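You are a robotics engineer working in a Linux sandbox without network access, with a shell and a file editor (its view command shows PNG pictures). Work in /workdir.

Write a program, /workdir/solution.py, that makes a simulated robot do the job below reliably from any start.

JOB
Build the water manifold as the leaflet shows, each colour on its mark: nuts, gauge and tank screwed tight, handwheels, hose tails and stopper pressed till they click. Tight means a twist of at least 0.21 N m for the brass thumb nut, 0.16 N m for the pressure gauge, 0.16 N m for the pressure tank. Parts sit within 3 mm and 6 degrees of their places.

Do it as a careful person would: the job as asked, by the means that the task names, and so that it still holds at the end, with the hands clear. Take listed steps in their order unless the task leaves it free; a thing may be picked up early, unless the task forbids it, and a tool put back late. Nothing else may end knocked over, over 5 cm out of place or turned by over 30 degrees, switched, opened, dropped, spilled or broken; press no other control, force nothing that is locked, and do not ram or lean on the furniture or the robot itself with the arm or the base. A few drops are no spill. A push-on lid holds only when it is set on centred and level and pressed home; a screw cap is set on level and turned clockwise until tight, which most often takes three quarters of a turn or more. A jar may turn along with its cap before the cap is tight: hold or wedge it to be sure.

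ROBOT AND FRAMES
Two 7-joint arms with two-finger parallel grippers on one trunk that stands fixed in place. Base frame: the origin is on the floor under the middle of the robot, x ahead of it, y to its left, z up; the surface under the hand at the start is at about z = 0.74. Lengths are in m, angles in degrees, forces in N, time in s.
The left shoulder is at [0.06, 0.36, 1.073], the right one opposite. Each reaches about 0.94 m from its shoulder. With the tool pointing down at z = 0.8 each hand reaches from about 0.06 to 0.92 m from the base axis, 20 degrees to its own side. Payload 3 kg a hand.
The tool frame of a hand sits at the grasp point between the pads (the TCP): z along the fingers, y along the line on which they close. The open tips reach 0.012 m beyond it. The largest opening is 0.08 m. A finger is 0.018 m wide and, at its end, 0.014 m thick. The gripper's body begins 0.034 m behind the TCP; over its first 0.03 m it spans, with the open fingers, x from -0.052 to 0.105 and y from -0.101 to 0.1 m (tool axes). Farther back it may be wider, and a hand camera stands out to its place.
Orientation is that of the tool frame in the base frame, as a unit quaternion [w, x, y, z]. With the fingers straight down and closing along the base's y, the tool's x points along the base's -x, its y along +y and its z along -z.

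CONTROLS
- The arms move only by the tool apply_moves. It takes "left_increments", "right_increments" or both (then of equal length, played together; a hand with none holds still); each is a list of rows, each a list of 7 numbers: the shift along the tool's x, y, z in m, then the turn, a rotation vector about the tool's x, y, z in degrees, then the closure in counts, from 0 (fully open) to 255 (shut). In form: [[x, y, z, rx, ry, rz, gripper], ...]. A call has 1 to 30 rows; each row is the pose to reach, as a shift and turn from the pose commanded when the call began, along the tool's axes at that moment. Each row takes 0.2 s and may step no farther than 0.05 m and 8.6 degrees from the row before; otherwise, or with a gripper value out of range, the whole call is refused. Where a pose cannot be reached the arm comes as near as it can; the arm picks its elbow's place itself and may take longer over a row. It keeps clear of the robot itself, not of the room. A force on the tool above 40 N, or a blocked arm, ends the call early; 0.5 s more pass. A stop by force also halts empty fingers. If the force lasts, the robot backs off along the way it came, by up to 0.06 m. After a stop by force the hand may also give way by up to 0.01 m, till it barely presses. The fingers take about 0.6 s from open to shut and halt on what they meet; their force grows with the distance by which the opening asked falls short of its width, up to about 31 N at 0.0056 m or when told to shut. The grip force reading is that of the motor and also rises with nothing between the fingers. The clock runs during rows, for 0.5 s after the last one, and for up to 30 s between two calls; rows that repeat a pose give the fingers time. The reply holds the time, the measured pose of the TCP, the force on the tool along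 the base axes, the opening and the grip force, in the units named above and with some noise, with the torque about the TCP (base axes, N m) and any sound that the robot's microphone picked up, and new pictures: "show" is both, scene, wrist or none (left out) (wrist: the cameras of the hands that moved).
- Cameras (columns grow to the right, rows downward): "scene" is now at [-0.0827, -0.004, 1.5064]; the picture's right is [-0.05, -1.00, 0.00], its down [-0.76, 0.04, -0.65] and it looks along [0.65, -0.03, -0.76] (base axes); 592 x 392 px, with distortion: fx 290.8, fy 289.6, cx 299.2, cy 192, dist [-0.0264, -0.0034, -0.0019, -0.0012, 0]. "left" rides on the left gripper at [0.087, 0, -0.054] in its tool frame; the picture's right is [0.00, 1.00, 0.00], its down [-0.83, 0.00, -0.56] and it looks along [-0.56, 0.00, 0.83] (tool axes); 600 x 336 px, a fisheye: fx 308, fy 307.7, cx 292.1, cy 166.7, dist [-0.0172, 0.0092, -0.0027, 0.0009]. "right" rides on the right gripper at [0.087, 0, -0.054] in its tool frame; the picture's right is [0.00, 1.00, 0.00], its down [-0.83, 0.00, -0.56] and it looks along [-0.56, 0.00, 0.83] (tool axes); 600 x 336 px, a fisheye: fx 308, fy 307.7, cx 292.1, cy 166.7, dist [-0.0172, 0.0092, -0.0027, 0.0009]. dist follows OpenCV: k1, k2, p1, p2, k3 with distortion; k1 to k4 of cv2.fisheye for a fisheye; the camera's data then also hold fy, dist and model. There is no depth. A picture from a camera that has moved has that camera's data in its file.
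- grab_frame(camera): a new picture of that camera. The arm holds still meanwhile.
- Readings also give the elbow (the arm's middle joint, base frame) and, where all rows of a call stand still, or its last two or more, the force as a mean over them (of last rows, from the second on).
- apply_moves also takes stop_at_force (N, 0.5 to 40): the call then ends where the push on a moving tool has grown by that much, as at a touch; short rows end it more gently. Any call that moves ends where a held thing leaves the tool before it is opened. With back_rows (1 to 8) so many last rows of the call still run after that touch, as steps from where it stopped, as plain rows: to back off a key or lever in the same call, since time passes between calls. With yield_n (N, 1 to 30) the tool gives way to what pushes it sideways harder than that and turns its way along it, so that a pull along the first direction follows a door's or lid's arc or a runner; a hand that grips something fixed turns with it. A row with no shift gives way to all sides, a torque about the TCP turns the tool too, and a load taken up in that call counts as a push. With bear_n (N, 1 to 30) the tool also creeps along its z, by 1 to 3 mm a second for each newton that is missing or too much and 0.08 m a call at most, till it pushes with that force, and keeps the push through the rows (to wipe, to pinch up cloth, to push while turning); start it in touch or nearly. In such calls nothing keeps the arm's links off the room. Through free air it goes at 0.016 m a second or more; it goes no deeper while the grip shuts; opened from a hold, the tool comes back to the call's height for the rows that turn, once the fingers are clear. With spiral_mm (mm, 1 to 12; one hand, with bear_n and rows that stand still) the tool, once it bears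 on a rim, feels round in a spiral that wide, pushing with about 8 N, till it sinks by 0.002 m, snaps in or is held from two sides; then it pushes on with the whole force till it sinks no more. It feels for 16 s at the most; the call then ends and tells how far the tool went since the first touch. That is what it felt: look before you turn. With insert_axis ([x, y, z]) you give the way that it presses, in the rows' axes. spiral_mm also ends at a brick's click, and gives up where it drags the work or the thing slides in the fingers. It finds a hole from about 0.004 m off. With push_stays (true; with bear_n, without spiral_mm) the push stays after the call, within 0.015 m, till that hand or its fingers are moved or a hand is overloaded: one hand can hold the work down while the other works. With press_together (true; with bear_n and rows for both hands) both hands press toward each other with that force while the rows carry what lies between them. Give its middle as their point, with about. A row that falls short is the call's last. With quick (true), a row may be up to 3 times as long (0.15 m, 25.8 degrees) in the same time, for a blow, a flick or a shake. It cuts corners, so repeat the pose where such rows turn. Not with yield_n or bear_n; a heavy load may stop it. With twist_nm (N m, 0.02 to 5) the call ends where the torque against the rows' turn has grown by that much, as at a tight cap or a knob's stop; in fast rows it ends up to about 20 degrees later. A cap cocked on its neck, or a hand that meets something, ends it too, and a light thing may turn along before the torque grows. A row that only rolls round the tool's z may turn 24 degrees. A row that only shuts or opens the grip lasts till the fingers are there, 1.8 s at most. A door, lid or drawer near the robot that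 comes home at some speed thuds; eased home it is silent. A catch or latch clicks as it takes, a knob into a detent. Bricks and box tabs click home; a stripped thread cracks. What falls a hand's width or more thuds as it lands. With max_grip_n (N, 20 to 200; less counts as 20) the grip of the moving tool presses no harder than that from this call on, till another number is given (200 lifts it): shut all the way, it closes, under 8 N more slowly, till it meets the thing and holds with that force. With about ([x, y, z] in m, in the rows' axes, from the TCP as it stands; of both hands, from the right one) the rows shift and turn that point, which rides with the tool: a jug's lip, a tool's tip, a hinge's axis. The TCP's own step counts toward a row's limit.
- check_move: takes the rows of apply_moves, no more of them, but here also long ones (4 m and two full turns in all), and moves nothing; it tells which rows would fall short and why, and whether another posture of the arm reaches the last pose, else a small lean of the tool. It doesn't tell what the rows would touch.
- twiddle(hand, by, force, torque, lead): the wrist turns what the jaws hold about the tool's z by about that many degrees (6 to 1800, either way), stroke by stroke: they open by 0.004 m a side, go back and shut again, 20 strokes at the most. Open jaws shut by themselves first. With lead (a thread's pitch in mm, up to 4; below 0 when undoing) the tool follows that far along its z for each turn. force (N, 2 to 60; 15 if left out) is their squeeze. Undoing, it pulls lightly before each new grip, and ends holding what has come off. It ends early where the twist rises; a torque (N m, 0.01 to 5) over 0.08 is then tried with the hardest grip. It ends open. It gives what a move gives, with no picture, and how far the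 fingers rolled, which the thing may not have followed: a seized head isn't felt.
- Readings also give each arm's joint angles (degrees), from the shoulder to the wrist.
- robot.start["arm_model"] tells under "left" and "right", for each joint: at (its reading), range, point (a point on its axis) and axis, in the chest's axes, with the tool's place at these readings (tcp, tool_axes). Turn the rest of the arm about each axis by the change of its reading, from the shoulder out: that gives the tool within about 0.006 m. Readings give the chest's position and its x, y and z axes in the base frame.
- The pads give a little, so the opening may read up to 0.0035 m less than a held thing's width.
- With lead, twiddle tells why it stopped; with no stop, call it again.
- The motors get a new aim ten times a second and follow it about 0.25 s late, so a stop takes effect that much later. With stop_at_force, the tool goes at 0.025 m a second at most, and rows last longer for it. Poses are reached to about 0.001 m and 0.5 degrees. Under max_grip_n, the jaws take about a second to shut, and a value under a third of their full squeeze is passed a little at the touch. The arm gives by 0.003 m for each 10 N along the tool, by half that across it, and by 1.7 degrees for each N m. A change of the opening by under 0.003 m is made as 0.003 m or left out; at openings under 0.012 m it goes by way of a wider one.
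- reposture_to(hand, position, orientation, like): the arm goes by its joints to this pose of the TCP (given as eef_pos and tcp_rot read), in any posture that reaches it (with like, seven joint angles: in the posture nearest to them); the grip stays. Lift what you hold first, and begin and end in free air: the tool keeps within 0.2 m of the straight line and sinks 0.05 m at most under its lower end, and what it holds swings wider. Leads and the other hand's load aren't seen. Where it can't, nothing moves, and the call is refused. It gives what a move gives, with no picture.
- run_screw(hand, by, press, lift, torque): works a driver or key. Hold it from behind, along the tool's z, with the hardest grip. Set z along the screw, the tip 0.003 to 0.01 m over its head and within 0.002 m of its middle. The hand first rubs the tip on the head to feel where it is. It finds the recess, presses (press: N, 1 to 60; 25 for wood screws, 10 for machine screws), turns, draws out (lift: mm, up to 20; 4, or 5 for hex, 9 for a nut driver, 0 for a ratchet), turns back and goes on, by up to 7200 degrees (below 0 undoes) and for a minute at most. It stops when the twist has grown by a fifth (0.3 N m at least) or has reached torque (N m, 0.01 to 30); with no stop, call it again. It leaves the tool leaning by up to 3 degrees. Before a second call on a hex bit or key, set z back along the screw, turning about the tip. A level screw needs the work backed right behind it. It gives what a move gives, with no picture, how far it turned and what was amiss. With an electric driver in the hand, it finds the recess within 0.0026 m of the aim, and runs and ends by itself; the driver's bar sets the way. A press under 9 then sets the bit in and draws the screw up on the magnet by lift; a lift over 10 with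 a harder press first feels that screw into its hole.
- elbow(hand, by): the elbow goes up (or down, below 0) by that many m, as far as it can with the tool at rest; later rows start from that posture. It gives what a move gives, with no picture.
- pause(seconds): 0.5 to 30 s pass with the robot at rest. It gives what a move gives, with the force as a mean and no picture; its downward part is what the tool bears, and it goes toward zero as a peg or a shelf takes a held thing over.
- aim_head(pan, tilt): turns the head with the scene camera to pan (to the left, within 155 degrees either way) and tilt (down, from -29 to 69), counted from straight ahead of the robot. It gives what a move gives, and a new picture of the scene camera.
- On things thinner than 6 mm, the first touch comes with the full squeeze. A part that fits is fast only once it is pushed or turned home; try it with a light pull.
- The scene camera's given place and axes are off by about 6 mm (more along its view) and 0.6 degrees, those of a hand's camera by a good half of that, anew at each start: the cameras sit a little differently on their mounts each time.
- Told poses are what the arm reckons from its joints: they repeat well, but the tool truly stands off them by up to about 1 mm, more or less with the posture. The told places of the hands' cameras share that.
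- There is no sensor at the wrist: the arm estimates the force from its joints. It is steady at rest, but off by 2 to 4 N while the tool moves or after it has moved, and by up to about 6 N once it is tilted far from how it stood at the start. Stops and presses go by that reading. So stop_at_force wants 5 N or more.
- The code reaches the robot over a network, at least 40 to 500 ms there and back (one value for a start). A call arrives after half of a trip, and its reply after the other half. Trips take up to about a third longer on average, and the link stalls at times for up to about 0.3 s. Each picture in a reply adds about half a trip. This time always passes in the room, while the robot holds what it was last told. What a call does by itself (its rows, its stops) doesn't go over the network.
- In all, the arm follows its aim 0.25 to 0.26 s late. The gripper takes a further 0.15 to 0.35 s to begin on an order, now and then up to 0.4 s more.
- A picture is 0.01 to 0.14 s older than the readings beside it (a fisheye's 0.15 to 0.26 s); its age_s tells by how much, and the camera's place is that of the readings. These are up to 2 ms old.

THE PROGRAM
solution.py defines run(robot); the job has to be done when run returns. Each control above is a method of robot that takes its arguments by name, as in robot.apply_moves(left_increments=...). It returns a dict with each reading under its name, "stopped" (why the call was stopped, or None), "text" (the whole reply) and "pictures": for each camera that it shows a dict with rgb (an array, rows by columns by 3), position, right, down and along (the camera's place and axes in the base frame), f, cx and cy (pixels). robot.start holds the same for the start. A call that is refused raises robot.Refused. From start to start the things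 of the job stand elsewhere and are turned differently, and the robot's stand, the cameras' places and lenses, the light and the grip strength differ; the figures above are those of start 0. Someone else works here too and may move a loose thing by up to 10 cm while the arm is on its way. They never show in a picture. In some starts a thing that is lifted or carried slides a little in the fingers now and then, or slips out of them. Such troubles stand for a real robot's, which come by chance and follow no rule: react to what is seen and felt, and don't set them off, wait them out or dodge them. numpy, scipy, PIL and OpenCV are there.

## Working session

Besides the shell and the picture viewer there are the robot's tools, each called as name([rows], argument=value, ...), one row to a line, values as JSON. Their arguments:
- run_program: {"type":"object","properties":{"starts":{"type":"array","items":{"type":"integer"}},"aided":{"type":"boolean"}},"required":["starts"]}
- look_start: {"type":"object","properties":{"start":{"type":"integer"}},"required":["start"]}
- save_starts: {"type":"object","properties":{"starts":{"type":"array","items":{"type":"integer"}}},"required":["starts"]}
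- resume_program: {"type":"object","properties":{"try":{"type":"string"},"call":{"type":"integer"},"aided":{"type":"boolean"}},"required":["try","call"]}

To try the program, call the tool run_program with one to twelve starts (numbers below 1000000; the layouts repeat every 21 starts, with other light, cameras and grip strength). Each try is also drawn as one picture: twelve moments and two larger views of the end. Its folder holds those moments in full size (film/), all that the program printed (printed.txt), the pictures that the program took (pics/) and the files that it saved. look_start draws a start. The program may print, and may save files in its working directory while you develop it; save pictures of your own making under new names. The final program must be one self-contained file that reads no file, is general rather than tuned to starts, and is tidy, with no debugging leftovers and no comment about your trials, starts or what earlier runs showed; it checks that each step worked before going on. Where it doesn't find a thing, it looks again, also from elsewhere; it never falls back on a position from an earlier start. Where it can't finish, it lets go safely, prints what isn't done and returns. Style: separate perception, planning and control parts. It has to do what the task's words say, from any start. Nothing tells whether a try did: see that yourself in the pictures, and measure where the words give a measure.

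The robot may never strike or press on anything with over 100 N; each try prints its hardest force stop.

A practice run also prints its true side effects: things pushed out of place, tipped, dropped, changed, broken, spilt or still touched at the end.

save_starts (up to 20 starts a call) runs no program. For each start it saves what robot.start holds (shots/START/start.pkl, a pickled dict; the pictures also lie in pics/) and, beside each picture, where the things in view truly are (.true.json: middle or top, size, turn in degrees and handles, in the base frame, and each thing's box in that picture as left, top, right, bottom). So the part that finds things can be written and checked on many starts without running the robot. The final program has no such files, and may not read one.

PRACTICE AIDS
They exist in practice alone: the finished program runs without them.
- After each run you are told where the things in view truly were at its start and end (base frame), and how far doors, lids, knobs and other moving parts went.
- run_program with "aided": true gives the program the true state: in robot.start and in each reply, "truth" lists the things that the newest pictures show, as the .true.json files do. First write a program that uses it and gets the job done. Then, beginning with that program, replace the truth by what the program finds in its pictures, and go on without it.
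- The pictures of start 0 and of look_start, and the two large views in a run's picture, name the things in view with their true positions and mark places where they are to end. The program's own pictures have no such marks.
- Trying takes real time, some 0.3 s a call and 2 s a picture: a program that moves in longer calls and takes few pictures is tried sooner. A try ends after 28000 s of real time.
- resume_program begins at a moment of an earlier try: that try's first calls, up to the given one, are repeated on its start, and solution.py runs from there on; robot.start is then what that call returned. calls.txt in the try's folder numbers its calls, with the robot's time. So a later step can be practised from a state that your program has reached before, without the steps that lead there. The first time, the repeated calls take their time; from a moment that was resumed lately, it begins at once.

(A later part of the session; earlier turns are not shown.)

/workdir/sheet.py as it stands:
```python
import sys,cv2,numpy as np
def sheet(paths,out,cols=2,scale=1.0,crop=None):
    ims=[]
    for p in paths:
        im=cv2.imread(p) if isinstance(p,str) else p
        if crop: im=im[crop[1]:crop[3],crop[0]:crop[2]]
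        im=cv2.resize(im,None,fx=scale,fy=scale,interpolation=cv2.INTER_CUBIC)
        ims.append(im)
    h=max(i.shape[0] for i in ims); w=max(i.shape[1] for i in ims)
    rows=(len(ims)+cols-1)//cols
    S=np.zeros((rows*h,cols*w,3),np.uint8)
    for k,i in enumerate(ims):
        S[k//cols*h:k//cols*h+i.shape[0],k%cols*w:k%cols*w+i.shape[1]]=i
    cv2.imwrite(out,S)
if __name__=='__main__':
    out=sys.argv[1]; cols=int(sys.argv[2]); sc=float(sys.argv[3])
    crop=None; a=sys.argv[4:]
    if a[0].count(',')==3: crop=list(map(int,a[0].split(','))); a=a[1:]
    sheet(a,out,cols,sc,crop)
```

View /workdir/v/a.png

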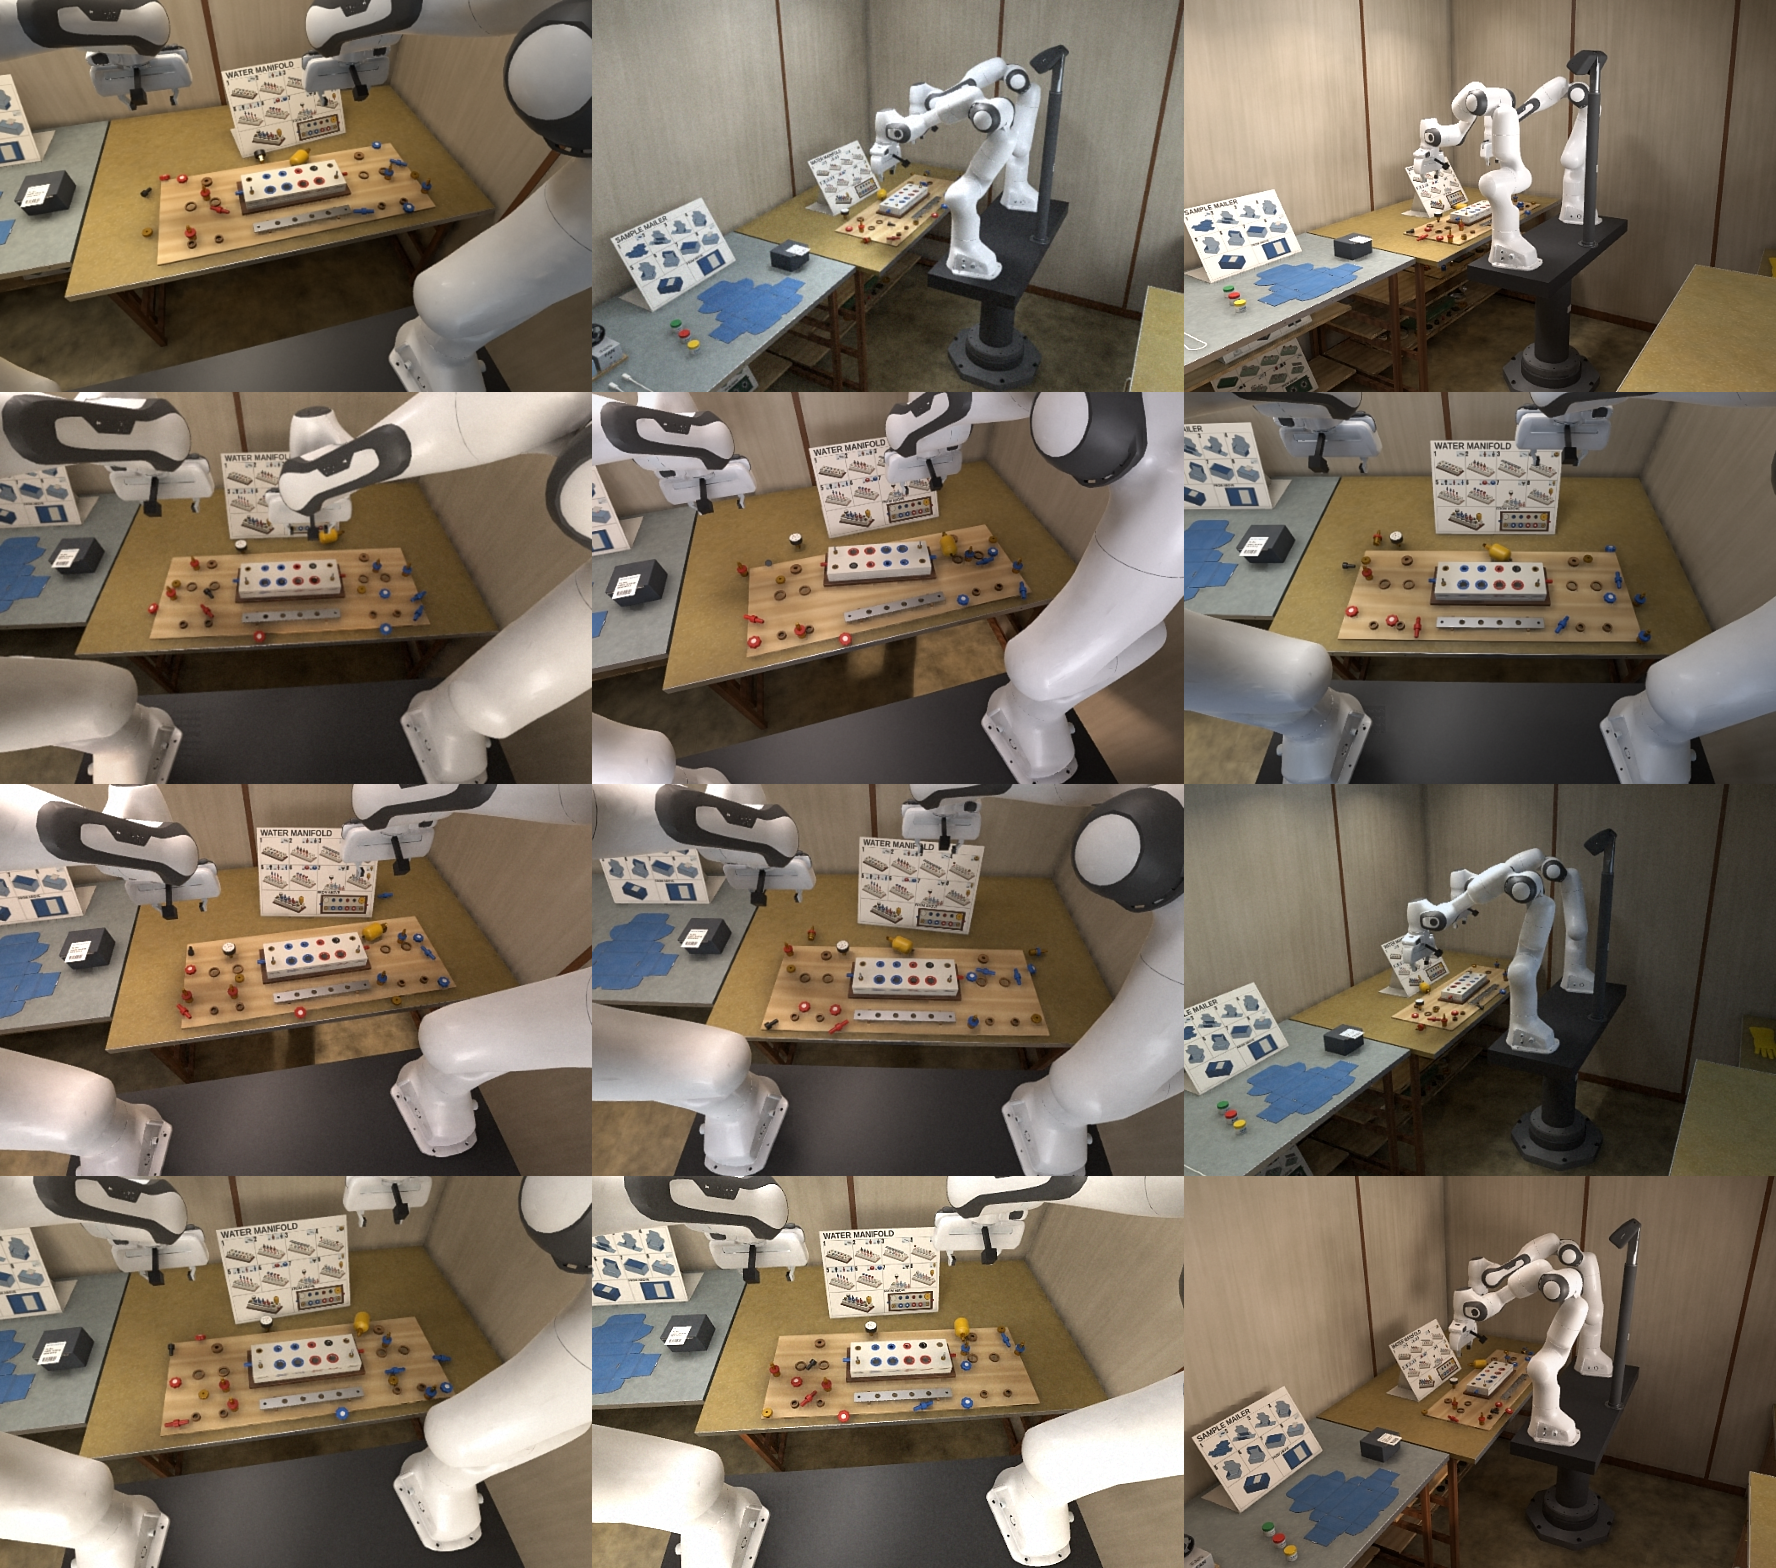

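```bash
cd /workdir; mkdir -p dev; cat > dev/base.py <<'E'
import numpy as np, cv2, pickle, time
from scipy.spatial.transform import Rotation as Rot

def unit(v):
    v=np.asarray(v,float); return v/np.linalg.norm(v)
def q2R(q): return Rot.from_quat([q[1],q[2],q[3],q[0]]).as_matrix()
def R2q(R):
    q=Rot.from_matrix(R).as_quat(); return [q[3],q[0],q[1],q[2]]
def rot(axis,deg): return Rot.from_rotvec(unit(axis)*np.radians(deg)).as_matrix()
DOWN=np.diag([-1.,1,-1])
def down(yaw=0,tilt=0): return rot([0,0,1],yaw)@DOWN@rot([0,1,0],tilt)
CAM_P=np.array([0.087,0,-0.054]); CAM_R=np.array([[0,1,0],[-0.8267,0,-0.5627],[-0.5627,0,0.8267]]).T

class Cam:
    def __init__(s,d):
        s.p=np.array(d['position'],float); s.R=np.array([d['right'],d['down'],d['along']],float).T
        s.f=d['f']; s.fy=d.get('fy',d['f']); s.cx=d['cx']; s.cy=d['cy']; s.dist=np.array(d['dist'],float); s.fish=d['model']=='fisheye'
        s.rgb=d.get('rgb')
        s.K=np.array([[s.f,0,s.cx],[0,s.fy,s.cy],[0,0,1]])
    def project(s,P):
        P=np.atleast_2d(P); Q=(P-s.p)@s.R
        if s.fish:
            r=np.hypot(Q[:,0],Q[:,1])+1e-12; t=np.arctan2(r,Q[:,2]); k=s.dist
            td=t*(1+k[0]*t**2+k[1]*t**4+k[2]*t**6+k[3]*t**8)
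            return np.c_[s.cx+s.f*td*Q[:,0]/r,s.cy+s.fy*td*Q[:,1]/r]
        return cv2.projectPoints(Q,np.zeros(3),np.zeros(3),s.K,s.dist)[0][:,0]
    def ray(s,uv):
        uv=np.atleast_2d(np.asarray(uv,float))
        if s.fish:
            x=(uv[:,0]-s.cx)/s.f; y=(uv[:,1]-s.cy)/s.fy; td=np.hypot(x,y)+1e-12; t=td.copy(); k=s.dist
            for _ in range(6): t=td/(1+k[0]*t**2+k[1]*t**4+k[2]*t**6+k[3]*t**8)
            d=np.c_[np.sin(t)*x/td,np.sin(t)*y/td,np.cos(t)]
        else:
            n=cv2.undistortPoints(uv[:,None],s.K,s.dist)[:,0]; d=np.c_[n,np.ones(len(n))]; d/=np.linalg.norm(d,axis=1)[:,None]
        return d@s.R.T
    def on_z(s,uv,z):
        d=s.ray(uv); return s.p+d*((z-s.p[2])/d[:,2])[:,None]

class Arm:
    def __init__(s,robot,side):
        s.r=robot; s.side=side; s.last=robot.start; s.sync(); s.grip=int(np.clip(round(255*(1-s.gap/0.08)),0,255))
    @property
    def mp(s): return np.array(s.last[s.side+'_eef_pos'])
    @property
    def mR(s): return q2R(s.last[s.side+'_tcp_rot'])
    @property
    def gap(s): return s.last[s.side+'_finger_gap']
    @property
    def force(s): return np.array(s.last[s.side+'_wrist_force'])
    def sync(s): s.p=s.mp; s.R=s.mR
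    def rows(s,poses):
        return [list(s.R.T@(p-s.p))+list(np.degrees(Rot.from_matrix(s.R.T@R).as_rotvec()))+[g] for p,R,g in poses]
    def send(s,poses,**kw):
        rows=[[float(x) for x in r] for r in s.rows(poses)]
        s.last=s.r.apply_moves(**{s.side+'_increments':rows},**kw)
        s.p,s.R,s.grip=poses[-1]
        if s.last['stopped']: s.sync()
        return s.last
    def go(s,p=None,R=None,grip=None,step=0.04,turn=8.0,hold=0,**kw):
        p=s.p if p is None else np.array(p,float); R=s.R if R is None else R; g=s.grip if grip is None else grip
        rv=Rot.from_matrix(s.R.T@R).as_rotvec()
        n=int(max(1,np.ceil(np.linalg.norm(p-s.p)/step),np.ceil(np.degrees(np.linalg.norm(rv))/turn)))
        poses=[(s.p+(p-s.p)*(i/n),s.R@Rot.from_rotvec(rv*i/n).as_matrix(),g) for i in range(1,n+1)]+[(p,R,g)]*hold
        while poses:
            k=dict(kw)
            if len(poses)>30: k.pop('show',None)
            r=s.send(poses[:30],**k); poses=poses[30:]
            if r['stopped']: break
        return r
    def look(s):
        r=s.r.grab_frame(camera=s.side); return r['pictures'][s.side]
    def cam_to(s,cp,target,yaw=0):
        a=unit(np.array(target)-cp); right=rot([0,0,1],yaw)@np.array([0,1.,0]); right=unit(right-a*(a@right)); dn=np.cross(a,right)
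        R=np.c_[right,dn,a]@CAM_R.T
        return np.array(cp)-R@CAM_P,R
E
cat > dev/mk.sh <<'E'
#!/bin/bash
cat /workdir/dev/base.py "$1" > /workdir/solution.py
E
chmod +x dev/mk.sh
python3 - <<'E'
import sys; sys.path.insert(0,'dev')
from base import *
S=pickle.load(open('shots/0/start.pkl','rb'))
c=Cam(S['pictures']['scene']); r=Cam(S['pictures']['right']); l=Cam(S['pictures']['left'])
print(c.on_z([[238,156],[345,154]],0.74))
print(r.on_z([[240,206],[481,203]],0.74))
print(l.on_z([[40,199],[214,204]],0.74))
b=c.on_z([[238,156]],0.74)[0]; d=c.ray([[232,73]])[0]; t=(b[1]-c.p[1])/d[1]; print(c.p+t*d)
E
```

```text
[[ 0.76796258  0.19269739  0.74      ]
 [ 0.75952144 -0.22410338  0.74      ]]
[[ 0.77332454 -0.23545932  0.74      ]
 [ 0.77657867  0.18903934  0.74      ]]
[[ 0.78408012 -0.26951554  0.74      ]
 [ 0.77312392  0.17708247  0.74      ]]
[0.95251445 0.19269739 0.98306845]
```

```bash
cd /workdir; cat > dev/x1.py <<'E'
def run(robot):
    a=Arm(robot,'right'); b=Arm(robot,'left')
    b.go([0.4,0.5,1.1])
    n=unit([-0.82,0,0.57]); up=unit([0.57,0,0.82]); o=np.array([0.775,-0.02,0.745])
    for h in (0.24,0.15,0.07):
        for y in (-0.13,0.0,0.13):
            t=o+up*h+[0,y,0]
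            p,R=a.cam_to(t+n*0.16,t)
            a.go(p,R); a.look()
    t=o+up*0.17
    p,R=a.cam_to(t+n*0.3,t); a.go(p,R); a.look()
    a.go([0.55,-0.1,1.0],down())
    for t in ([0.555,-0.11,0.79],[0.555,0.09,0.79],[0.425,-0.1,0.76],[0.425,0.1,0.76],[0.6,-0.28,0.77],[0.66,-0.38,0.76],[0.72,-0.34,0.76],[0.535,-0.4,0.76],[0.43,-0.35,0.76],[0.37,-0.06,0.76]):
        t=np.array(t)
        p,R=a.cam_to(t+0.19*unit([-0.56,0,0.83]),t); a.go(p,R); a.look()
    a.go([0.45,-0.3,1.0],down())
    for t in ([0.72,0.16,0.76],[0.715,0.392,0.76],[0.58,0.343,0.76],[0.528,0.436,0.75],[0.42,0.33,0.76]):
        t=np.array(t)
        p,R=b.cam_to(t+0.19*unit([-0.56,0,0.83]),t); b.go(p,R); b.look()
E
dev/mk.sh dev/x1.py
```

```text
(no output)
```

run_program(starts=[0], aided=true)

```text
start 0: the program ran to its end; ended at 54 s after 53 calls; force stops 1, the hardest at 40 N; side effects: none; picture: runs/003_start0/film.png
truly, at the start (base frame, m): manifold block middle [0.555, -0.01, 0.789], turned -90.0 degrees; valve cartridge middle [0.598, -0.28, 0.779], turned 15.0 degrees; valve cartridge middle [0.409, -0.304, 0.779], turned -122.0 degrees; valve cartridge middle [0.642, 0.422, 0.77], turned 54.0 degrees; valve cartridge middle [0.627, 0.323, 0.779], turned -98.0 degrees; keeper plate middle [0.425, -0.01, 0.759], turned -90.0 degrees; valve handwheel middle [0.369, -0.058, 0.754], turned -102.0 degrees; hose tail middle [0.669, -0.388, 0.759], turned 22.0 degrees; valve handwheel middle [0.448, -0.411, 0.756], turned 99.0 degrees; hose tail middle [0.535, -0.399, 0.759], turned -41.0 degrees; valve handwheel middle [0.464, 0.31, 0.756], turned 65.0 degrees; hose tail middle [0.58, 0.343, 0.76], turned -170.0 degrees; valve handwheel middle [0.383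, 0.368, 0.756], turned -165.0 degrees; blanking stopper middle [0.528, 0.436, 0.749], turned -6.0 degrees; brass thumb nut middle [0.715, 0.392, 0.75], turned 178.0 degrees; brass thumb nut middle [0.621, -0.377, 0.757], turned -169.0 degrees
truly, at the end (base frame, m): manifold block middle [0.555, -0.01, 0.789], turned -90.0 degrees; valve cartridge middle [0.598, -0.28, 0.779], turned 15.0 degrees; valve cartridge middle [0.409, -0.304, 0.779], turned -122.0 degrees; valve cartridge middle [0.642, 0.422, 0.77], turned 54.0 degrees; valve cartridge middle [0.627, 0.323, 0.779], turned -98.0 degrees; keeper plate middle [0.425, -0.01, 0.759], turned -90.0 degrees; valve handwheel middle [0.369, -0.058, 0.754], turned -102.0 degrees; hose tail middle [0.669, -0.388, 0.759], turned 22.0 degrees; valve handwheel middle [0.448, -0.411, 0.756], turned 99.0 degrees; hose tail middle [0.535, -0.399, 0.759], turned -41.0 degrees; valve handwheel middle [0.464, 0.31, 0.756], turned 65.0 degrees; hose tail middle [0.58, 0.343, 0.76], turned -170.0 degrees; valve handwheel middle [0.383, 0.368, 0.756], turned -165.0 degrees; blanking stopper middle [0.528, 0.436, 0.749], turned -6.0 degrees; brass thumb nut middle [0.715, 0.392, 0.75], turned 178.0 degrees; brass thumb nut middle [0.621, -0.377, 0.757], turned -169.0 degrees
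```

```bash
cd /workdir; ls runs/003_start0 runs/003_start0/pics | head -40; cat runs/003_start0/calls.txt | head -60 | cut -c1-200; python3 - <<'E'
import glob,cv2
from sheet import sheet
fs=sorted(glob.glob('runs/003_start0/pics/*right.png'))
print(fs)
sheet([cv2.rotate(cv2.imread(f),cv2.ROTATE_180) for f in fs[1:10]][::1],'v/a.png',3,1.0)
E
```

```text
runs/003_start0:
calls.txt
film
film.png
pics
printed.txt
solution.py

runs/003_start0/pics:
000_left.json
000_left.png
000_right.json
000_right.png
000_scene.json
000_scene.png
003_right.json
003_right.png
006_right.json
006_right.png
008_right.json
008_right.png
010_right.json
010_right.png
013_right.json
013_right.png
015_right.json
015_right.png
017_right.json
017_right.png
020_right.json
020_right.png
022_right.json
022_right.png
024_right.json
024_right.png
028_right.json
028_right.png
030_right.json
030_right.png
032_right.json
1 1.8 s apply_moves
2 4.3 s apply_moves
3 4.4 s grab_frame
4 5.8 s apply_moves
5 5.9 s grab_frame
6 6.7 s apply_moves
7 6.8 s grab_frame
8 10.0 s apply_moves
9 10.1 s grab_frame
10 12.3 s apply_moves
11 12.4 s grab_frame
12 13.9 s apply_moves
13 14.0 s grab_frame
14 16.1 s apply_moves
15 16.1 s grab_frame
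16 18.3 s apply_moves
17 18.4 s grab_frame
18 19.8 s apply_moves
19 19.9 s grab_frame
20 21.7 s apply_moves
21 21.8 s grab_frame
22 23.4 s apply_moves
23 24.6 s apply_moves
24 24.7 s grab_frame
25 26.3 s apply_moves
26 26.4 s grab_frame
27 28.2 s apply_moves
28 28.3 s grab_frame
29 29.9 s apply_moves
30 30.0 s grab_frame
31 32.9 s apply_moves
32 33.0 s grab_frame
33 34.6 s apply_moves
34 34.6 s grab_frame
35 36.5 s apply_moves
36 36.5 s grab_frame
37 38.2 s apply_moves
38 38.2 s grab_frame
39 39.5 s apply_moves
40 39.5 s grab_frame
41 41.8 s apply_moves
42 41.9 s grab_frame
43 44.1 s apply_moves
44 47.4 s apply_moves
45 47.5 s grab_frame
46 49.3 s apply_moves
47 49.4 s grab_frame
48 50.9 s apply_moves
49 51.0 s grab_frame
50 52.2 s apply_moves
51 52.3 s grab_frame
52 53.7 s apply_moves
53 53.8 s grab_frame
['runs/003_start0/pics/000_right.png', 'runs/003_start0/pics/003_right.png', 'runs/003_start0/pics/006_right.png', 'runs/003_start0/pics/008_right.png', 'runs/003_start0/pics/010_right.png', 'runs/003_start0/pics/013_right.png', 'runs/003_start0/pics/015_right.png', 'runs/003_start0/pics/017_right.png', 'runs/003_start0/pics/020_right.png', 'runs/003_start0/pics/022_right.png', 'runs/003_start0/pics/024_right.png', 'runs/003_start0/pics/028_right.png', 'runs/003_start0/pics/030_right.png', 'runs/003_start0/pics/032_right.png', 'runs/003_start0/pics/035_right.png', 'runs/003_start0/pics/037_right.png', 'runs/003_start0/pics/039_right.png', 'runs/003_start0/pics/042_right.png', 'runs/003_start0/pics/044_right.png', 'runs/003_start0/pics/046_right.png', 'runs/003_start0/pics/049_right.png']
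```

View /workdir/v/a.png

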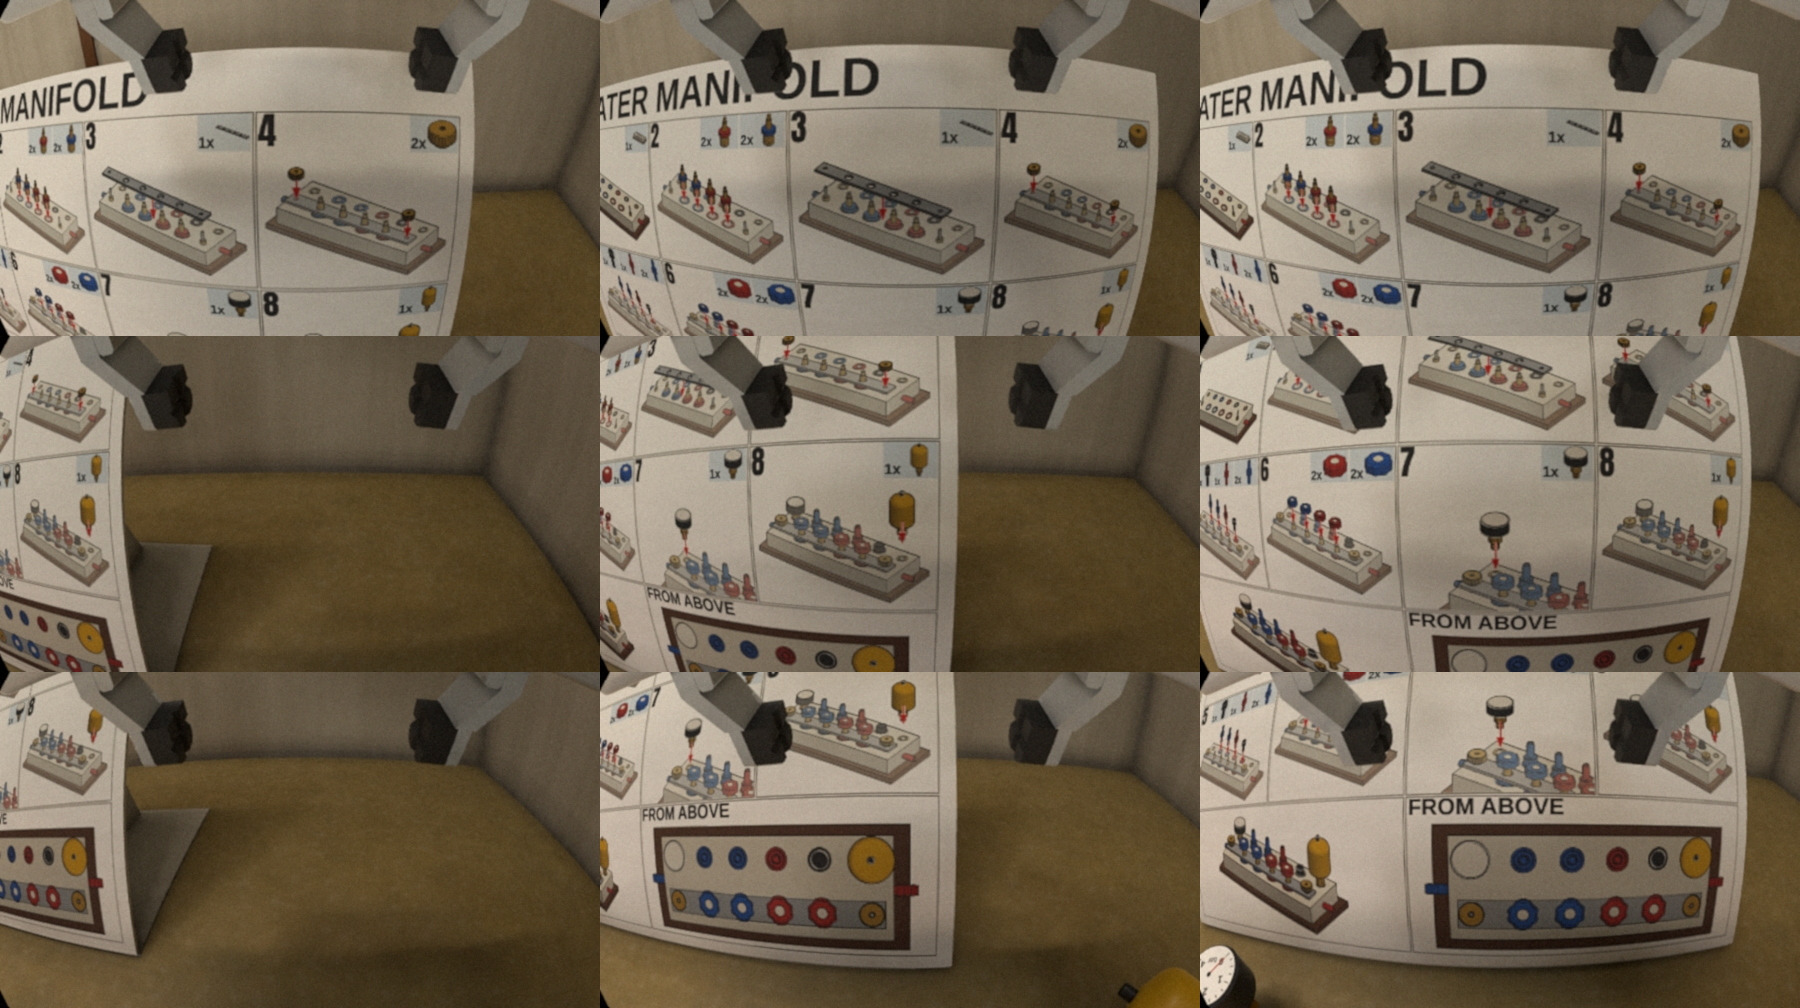

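```bash
cd /workdir; python3 - <<'E'
import glob,cv2,json
from sheet import sheet
fs=sorted(glob.glob('runs/003_start0/pics/*right.png'))
for f in fs: print(f[-14:],json.load(open(f[:-3]+'json'))['position'],json.load(open(f[:-3]+'json'))['along'])
fl=sorted(glob.glob('runs/003_start0/pics/*left.png'))
print(fl)
sheet([cv2.rotate(cv2.imread(f),cv2.ROTATE_180) for f in fs[11:]+fl[1:]][::1],'v/a.png',3,1.0)
E
ls runs/003_start0/film; cat runs/003_start0/printed.txt
```

```text
/000_right.png [0.4524, -0.1525, 1.1006] [0.5628, -0.0017, -0.8266]
/003_right.png [0.7809, -0.1502, 1.0326] [0.8186, -0.0043, -0.5743]
/006_right.png [0.7782, -0.0843, 1.0316] [0.822, -0.0027, -0.5695]
/008_right.png [0.7776, -0.0805, 1.0321] [0.8222, -0.0029, -0.5693]
/010_right.png [0.7265, -0.3391, 0.958] [0.8216, -0.002, -0.57]
/013_right.png [0.7261, -0.2115, 0.9577] [0.8217, -0.002, -0.5699]
/015_right.png [0.726, -0.0815, 0.9585] [0.8217, -0.0031, -0.5699]
/017_right.png [0.6809, -0.3417, 0.8923] [0.8223, 0.0003, -0.5692]
/020_right.png [0.6806, -0.211, 0.8919] [0.8218, -0.002, -0.5699]
/022_right.png [0.6802, -0.0807, 0.8922] [0.8216, -0.0037, -0.5701]
/024_right.png [0.6225, -0.2113, 1.0542] [0.8225, -0.0008, -0.5687]
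/028_right.png [0.4458, -0.3019, 0.9452] [0.5611, 0.0037, -0.8277]
/030_right.png [0.4456, -0.1009, 0.9451] [0.5612, 0.0005, -0.8276]
/032_right.png [0.3147, -0.292, 0.9154] [0.5628, 0.0055, -0.8266]
/035_right.png [0.3152, -0.091, 0.9152] [0.5613, 0.0008, -0.8277]
/037_right.png [0.4911, -0.4718, 0.9257] [0.5607, 0.0044, -0.828]
/039_right.png [0.5409, -0.55, 0.9174] [0.5582, 0.0036, -0.8297]
/042_right.png [0.6134, -0.3408, 0.9176] [0.5552, 0.0086, -0.8317]
/044_right.png [0.4279, -0.402, 0.9179] [0.5582, 0.0114, -0.8296]
/046_right.png [0.3223, -0.3529, 0.9186] [0.5591, 0.0097, -0.829]
/049_right.png [0.2608, -0.0624, 0.9205] [0.5575, 0.0079, -0.8301]
['runs/003_start0/pics/000_left.png', 'runs/003_start0/pics/053_left.png', 'runs/003_start0/pics/055_left.png', 'runs/003_start0/pics/057_left.png', 'runs/003_start0/pics/059_left.png', 'runs/003_start0/pics/062_left.png']
00_0s.png
01_6s.png
02_12s.png
03_18s.png
04_23s.png
05_30s.png
06_30s.png
07_36s.png
08_42s.png
09_47s.png
10_54s.png
11_54s.png
```

View /workdir/v/a.png

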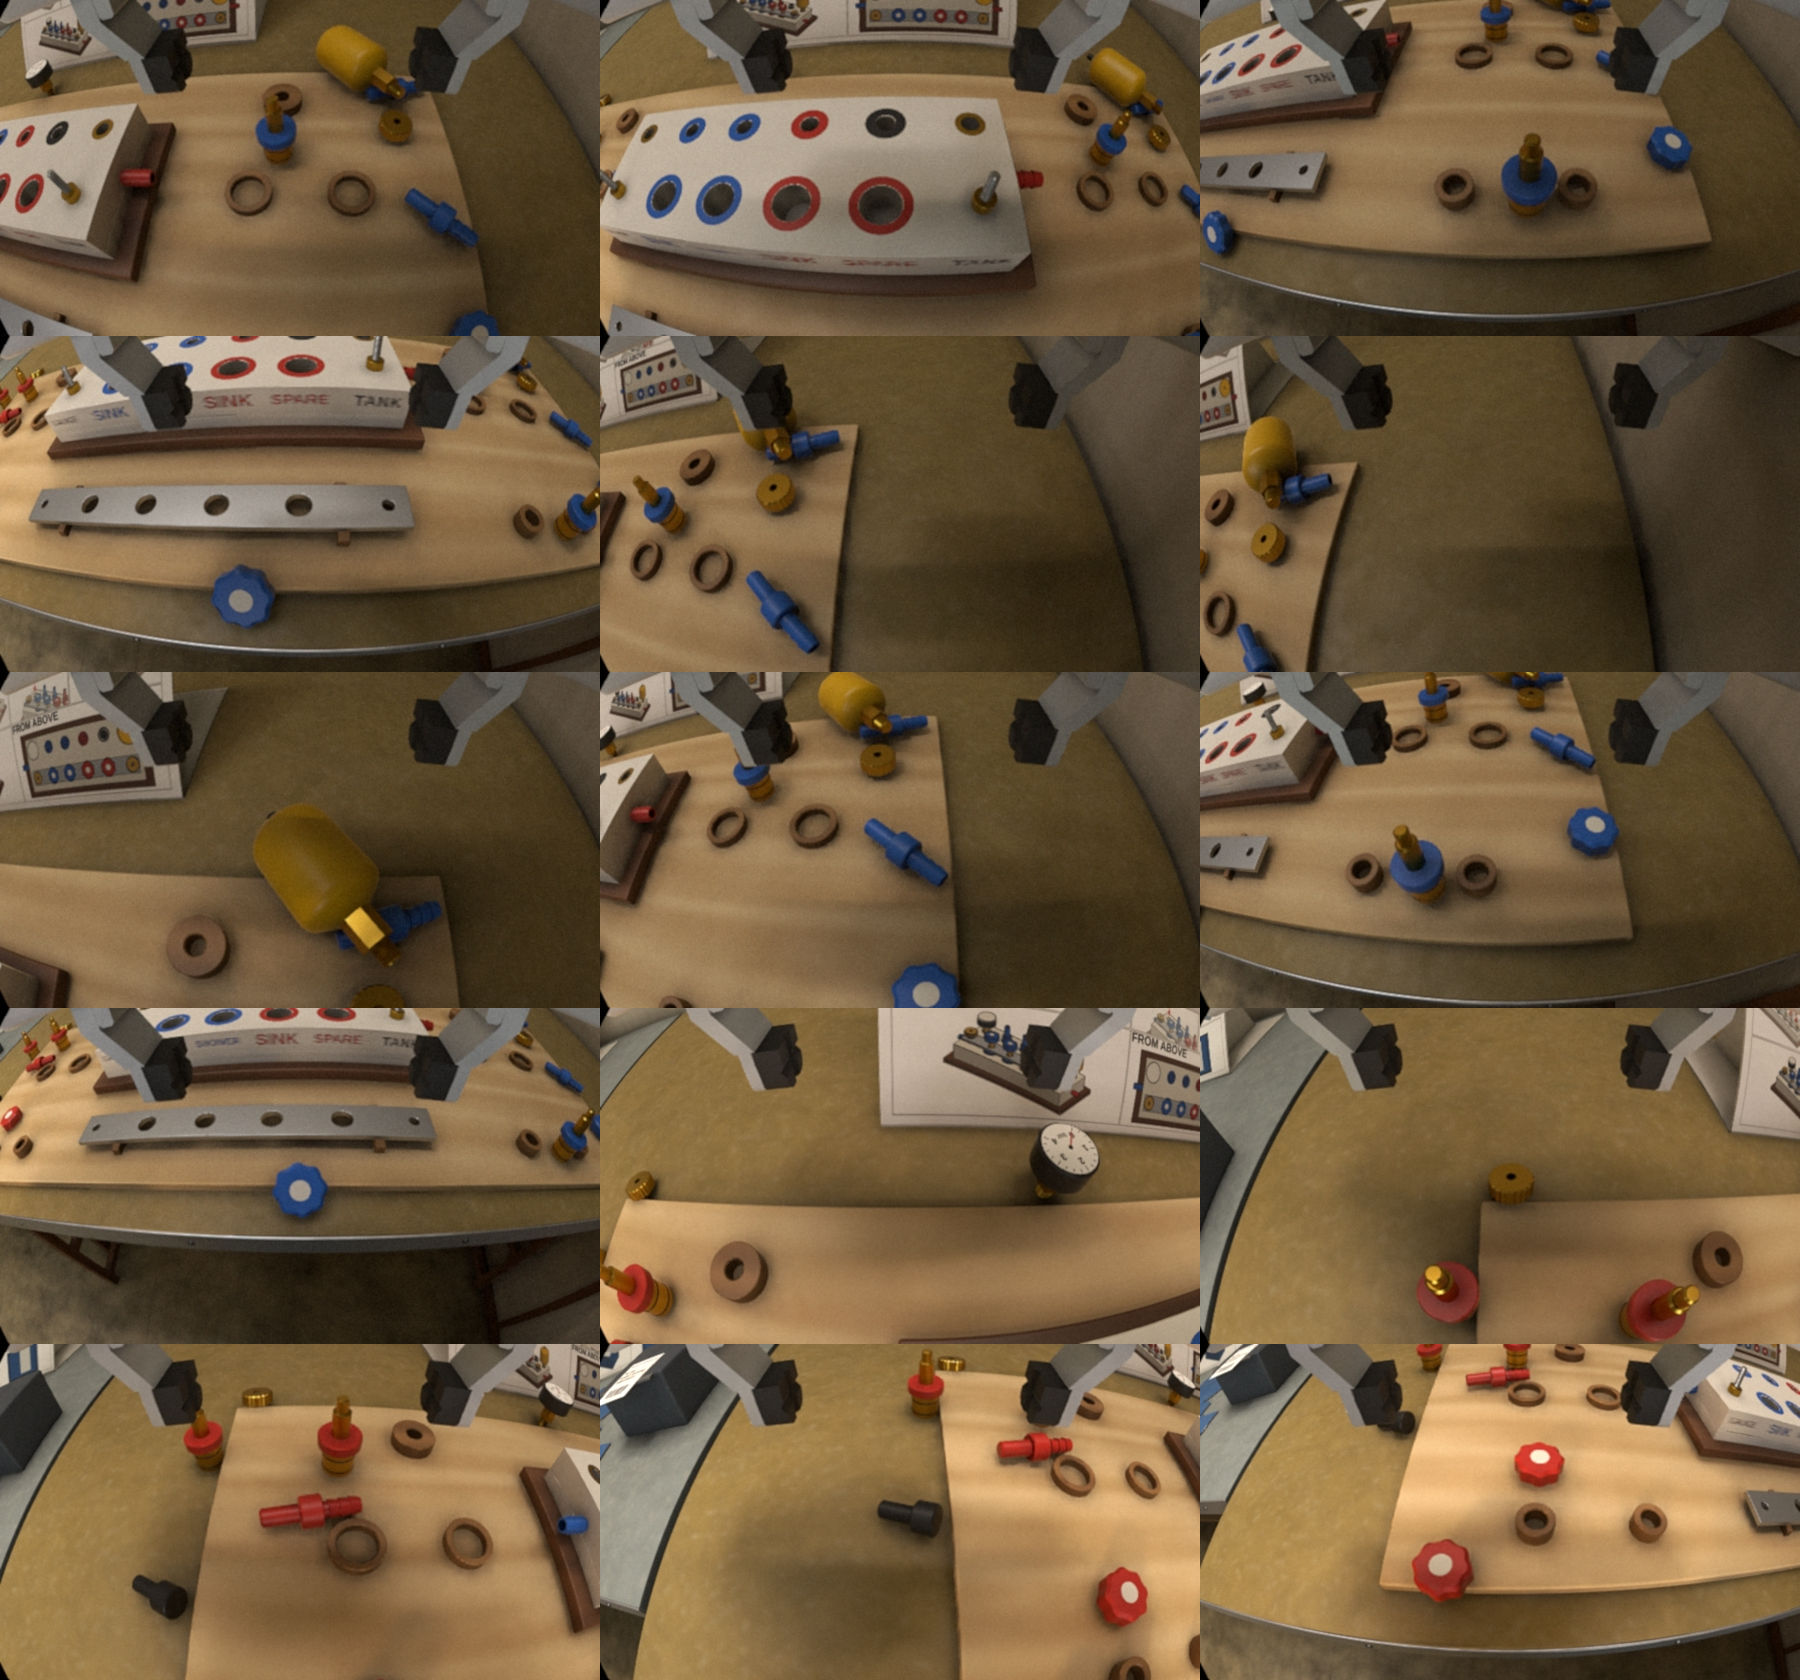

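View /workdir/runs/003_start0/film.png

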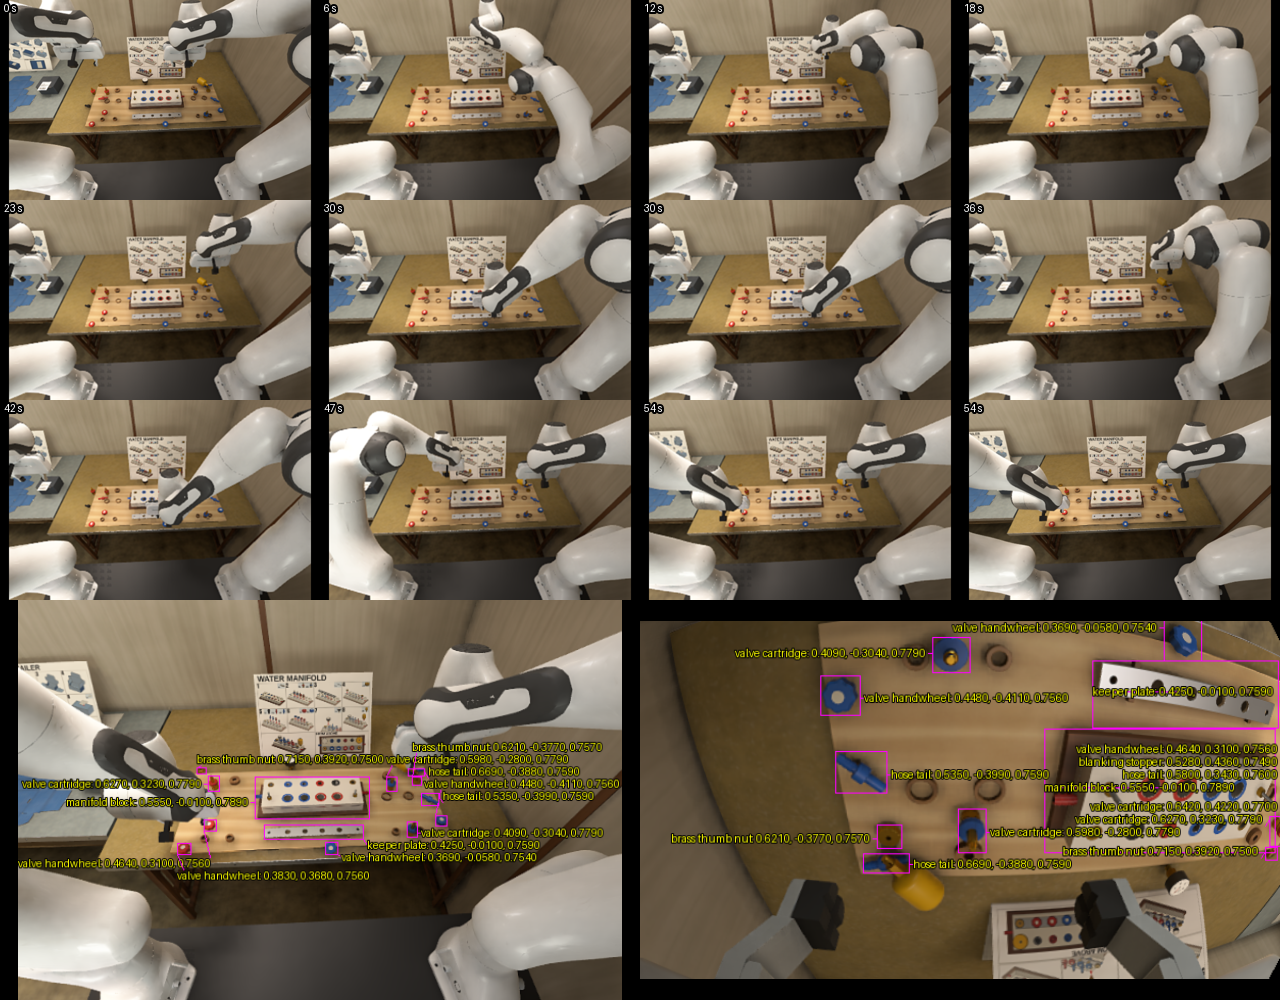

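```bash
cd /workdir; python3 - <<'E'
s=open('dev/base.py').read()
s=s.replace("        if s.last['stopped']: s.sync()\n","        e=s.mp-s.p; er=np.degrees(Rot.from_matrix(s.R.T@s.mR).magnitude())\n        print(s.side,'n',len(rows),'t',s.last['time_s'],'err',(e*1000).round(1),round(er,2),'gap',s.gap,'F',s.force,'q',s.last[s.side+'_joint angles'],s.last['stopped'], extra(s.last))\n        s.sync()\n")
s=s.replace("class Arm:","def extra(r):\n    return [l for l in r['text'].split('\\n') if not l.startswith(('left_','right_','time_s','chest','head pan'))]\n\nclass Arm:")
s=s.replace("        while poses:\n","        s.grip=g\n        while poses:\n")
open('dev/base.py','w').write(s)
E
cat > dev/x2.py <<'E'
def run(robot):
    t0=time.time()
    a=Arm(robot,'right'); b=Arm(robot,'left')
    # left hand poses as a model, right camera looks
    b.go([0.45,0.17,1.15],down(0))
    tgt=np.array([0.45,0.17,1.19])
    # right looks along +y
    def view(cp,tgt):
        al=unit(tgt-cp); right=unit(np.cross([0,0,1.],al)); dn=np.cross(al,right)
        R=np.c_[right,dn,al]@CAM_R.T
        return cp-R@CAM_P,R
    p,R=view(np.array([0.45,-0.10,1.15]),np.array([0.45,0.17,1.15]))
    print(R)
    a.go([0.45,-0.2,1.15]); a.go(p+[0,-0.05,0],R); a.go(p,R); a.go(p,R); a.look()
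    for yaw in (45,90,135,180):
        b.go([0.45,0.17,1.15],down(-yaw)); a.look()
    b.go([0.45,0.17,1.15],down(-90),grip=255,hold=4); a.look(); b.look()
    b.go([0.45,0.17,1.15],down(-90),grip=128,hold=4); a.look(); b.look()
    b.go([0.45,0.17,1.15],down(0),grip=0,hold=4)
    b.go([0.45,0.3,1.15],down(0))
    # V pose: closing axes along x, cameras outside/below
    def V(side,c,back):
        sg=1 if side=='left' else -1
        z=unit([0,-sg,-1]); x=unit([0,sg,-1]); R=np.c_[x,np.cross(z,x),z]
        return np.array(c)-back*z,R
    c=[0.45,0.0,1.0]
    a.go([0.45,-0.2,1.15],down(0))
    b.go(*V('left',c,0.15)); a.go(*V('right',c,0.15))
    b.go(*V('left',c,0.0),grip=215); 
    for d in (0.08,0.05,0.035,0.028,0.022):
        a.go(*V('right',c,d),grip=120,step=0.01,stop_at_force=8)
    a.look(); b.look(); robot.grab_frame(camera='scene')
    print(a.last['text'])
    print('real',time.time()-t0)
E
dev/mk.sh dev/x2.py
```

```text
(no output)
```

run_program(starts=[0])

```text
start 0: the program ran to its end; ended at 46 s after 34 calls; force stops 0; side effects: none; picture: runs/004_start0/film.png
truly, at the start (base frame, m): manifold block middle [0.555, -0.01, 0.789], turned -90.0 degrees; valve cartridge middle [0.598, -0.28, 0.779], turned 15.0 degrees; valve cartridge middle [0.409, -0.304, 0.779], turned -122.0 degrees; valve cartridge middle [0.642, 0.422, 0.77], turned 54.0 degrees; valve cartridge middle [0.627, 0.323, 0.779], turned -98.0 degrees; keeper plate middle [0.425, -0.01, 0.759], turned -90.0 degrees; valve handwheel middle [0.369, -0.058, 0.754], turned -102.0 degrees; hose tail middle [0.669, -0.388, 0.759], turned 22.0 degrees; valve handwheel middle [0.448, -0.411, 0.756], turned 99.0 degrees; hose tail middle [0.535,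 -0.399, 0.759], turned -41.0 degrees; valve handwheel middle [0.464, 0.31, 0.756], turned 65.0 degrees; hose tail middle [0.58, 0.343, 0.76], turned -170.0 degrees; valve handwheel middle [0.383, 0.368, 0.756], turned -165.0 degrees; blanking stopper middle [0.528, 0.436, 0.749], turned -6.0 degrees; brass thumb nut middle [0.715, 0.392, 0.75], turned 178.0 degrees; brass thumb nut middle [0.621, -0.377, 0.757], turned -169.0 degrees
truly, at the end (base frame, m): manifold block middle [0.555, -0.01, 0.789], turned -90.0 degrees; valve cartridge middle [0.598, -0.28, 0.779], turned 15.0 degrees; valve cartridge middle [0.409, -0.304, 0.779], turned -122.0 degrees; valve cartridge middle [0.642, 0.422, 0.77], turned 54.0 degrees; valve cartridge middle [0.627, 0.323, 0.779], turned -98.0 degrees; keeper plate middle [0.425, -0.01, 0.759], turned -90.0 degrees; valve handwheel middle [0.369, -0.058, 0.754], turned -102.0 degrees; hose tail middle [0.669, -0.388, 0.759], turned 22.0 degrees; valve handwheel middle [0.448, -0.411, 0.756], turned 99.0 degrees; hose tail middle [0.535, -0.399, 0.759], turned -41.0 degrees; valve handwheel middle [0.464, 0.31, 0.756], turned 65.0 degrees; hose tail middle [0.58, 0.343, 0.76], turned -170.0 degrees; valve handwheel middle [0.383, 0.368, 0.756], turned -165.0 degrees; blanking stopper middle [0.528, 0.436, 0.749], turned -6.0 degrees; brass thumb nut middle [0.715, 0.392, 0.75], turned 178.0 degrees; brass thumb nut middle [0.621, -0.377, 0.757], turned -169.0 degrees
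 None ["right joints allow a turn about the tool's z of: [150.0, -290.0]"]
left n 13 t 33.0 err [ 0.7  0.5 -0.6] 0.37 gap 0.0799 F [0.3 0.6 0.3] q [49.3, -25.1, -25.1, 145.5, 43.5, 45.4, -93.5] None ["left joints allow a turn about the tool's z of: [190.0, -220.0]"]
right n 13 t 36.4 err [-0.4  0.8 -0.6] 0.53 gap 0.0799 F [ 0.7 -0.8  2.4] q [63.1, -29.2, -37.7, 146.6, 35.8, 41.2, -88.6] None ["right joints allow a turn about the tool's z of: [220.0, -190.0]"]
left n 4 t 37.7 err [-0.8  0.5 -1.1] 0.35 gap 0.0131 F [0.9 0.3 0.8] q [61.5, -3.3, -23.7, 139.9, 71.8, 34.9, -111.3] None ["left joints allow a turn about the tool's z of: [90.0, -230.0]"]
right n 7 t 41.1 err [ 0.1 -0.5  0.3] 0.07 gap 0.0419 F [-0.6 -3.4  0.3] q [72.7, -19.8, -40.8, 145.6, 48.1, 34.0, -96.4] None ["right joints allow a turn about the tool's z of: [220.0, -190.0]"]
right n 4 t 43.0 err [ 0.4  0.3 -0.4] 0.07 gap 0.0419 F [-1.4 -1.1  1.1] q [77.3, -14.4, -42.7, 143.9, 56.1, 32.5, -101.7] None ["right joints allow a turn about the tool's z of: [220.0, -190.0]"]
right n 2 t 44.1 err [0.2 0.5 0.4] 0.07 gap 0.0419 F [-1.2 -2.2  0.6] q [79.1, -11.6, -43.3, 142.8, 60.3, 32.4, -104.4] None ["right joints allow a turn about the tool's z of: [220.0, -190.0]"]
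right n 1 t 45.0 err [-0.7  0.2  0.4] 0.07 gap 0.0419 F [-0.4 -1.3  1.7] q [79.8, -10.3, -43.4, 142.5, 62.3, 32.3, -105.7] None ["right joints allow a turn about the tool's z of: [220.0, -190.0]"]
right n 1 t 45.8 err [ 0.5 -0.7 -0.5] 0.07 gap 0.0419 F [-0.9 -1.5  1.6] q [80.3, -8.9, -43.7, 141.9, 64.1, 32.7, -107.0] None ["right joints allow a turn about the tool's z of: [220.0, -190.0]"]
time_s: 45.8
left_eef_pos: [0.4495, 0.0006, 0.9992]
left_tcp_rot: [0.268, 0.653, 0.654, -0.272]
left_wrist_force: [1.0, -0.4, 0.4]
left_wrist_torque: [0.06, -0.09, 0.06]
left_finger_gap: 0.0131
left_gripper_force: 0.1
left_joint angles: [61.4, -3.3, -23.7, 140.0, 71.9, 34.9, -111.3]
left_elbow: [0.1158, 0.326, 1.393]
right_eef_pos: [0.4505, -0.0163, 1.0151]
right_tcp_rot: [-0.27, 0.653, -0.653, -0.27]
right_wrist_force: [-0.9, -1.5, 1.6]
right_wrist_torque: [-0.02, -0.32, -0.08]
right_finger_gap: 0.0419
right_gripper_force: 0.1
right_joint angles: [80.3, -8.9, -43.7, 141.9, 64.1, 32.7, -107.0]
right_elbow: [0.118, -0.3602, 1.3941]
right joints allow a turn about the tool's z of: [220.0, -190.0]
chest position: [0.0002, 0.0, 1.0731]
chest axes: [[1.0, 0.0, 0.0], [0.0, 1.0, 0.0001], [0.0, -0.0001, 1.0]]
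head pan, tilt: [-2.8, 49.5]
real 62.264360427856445
```

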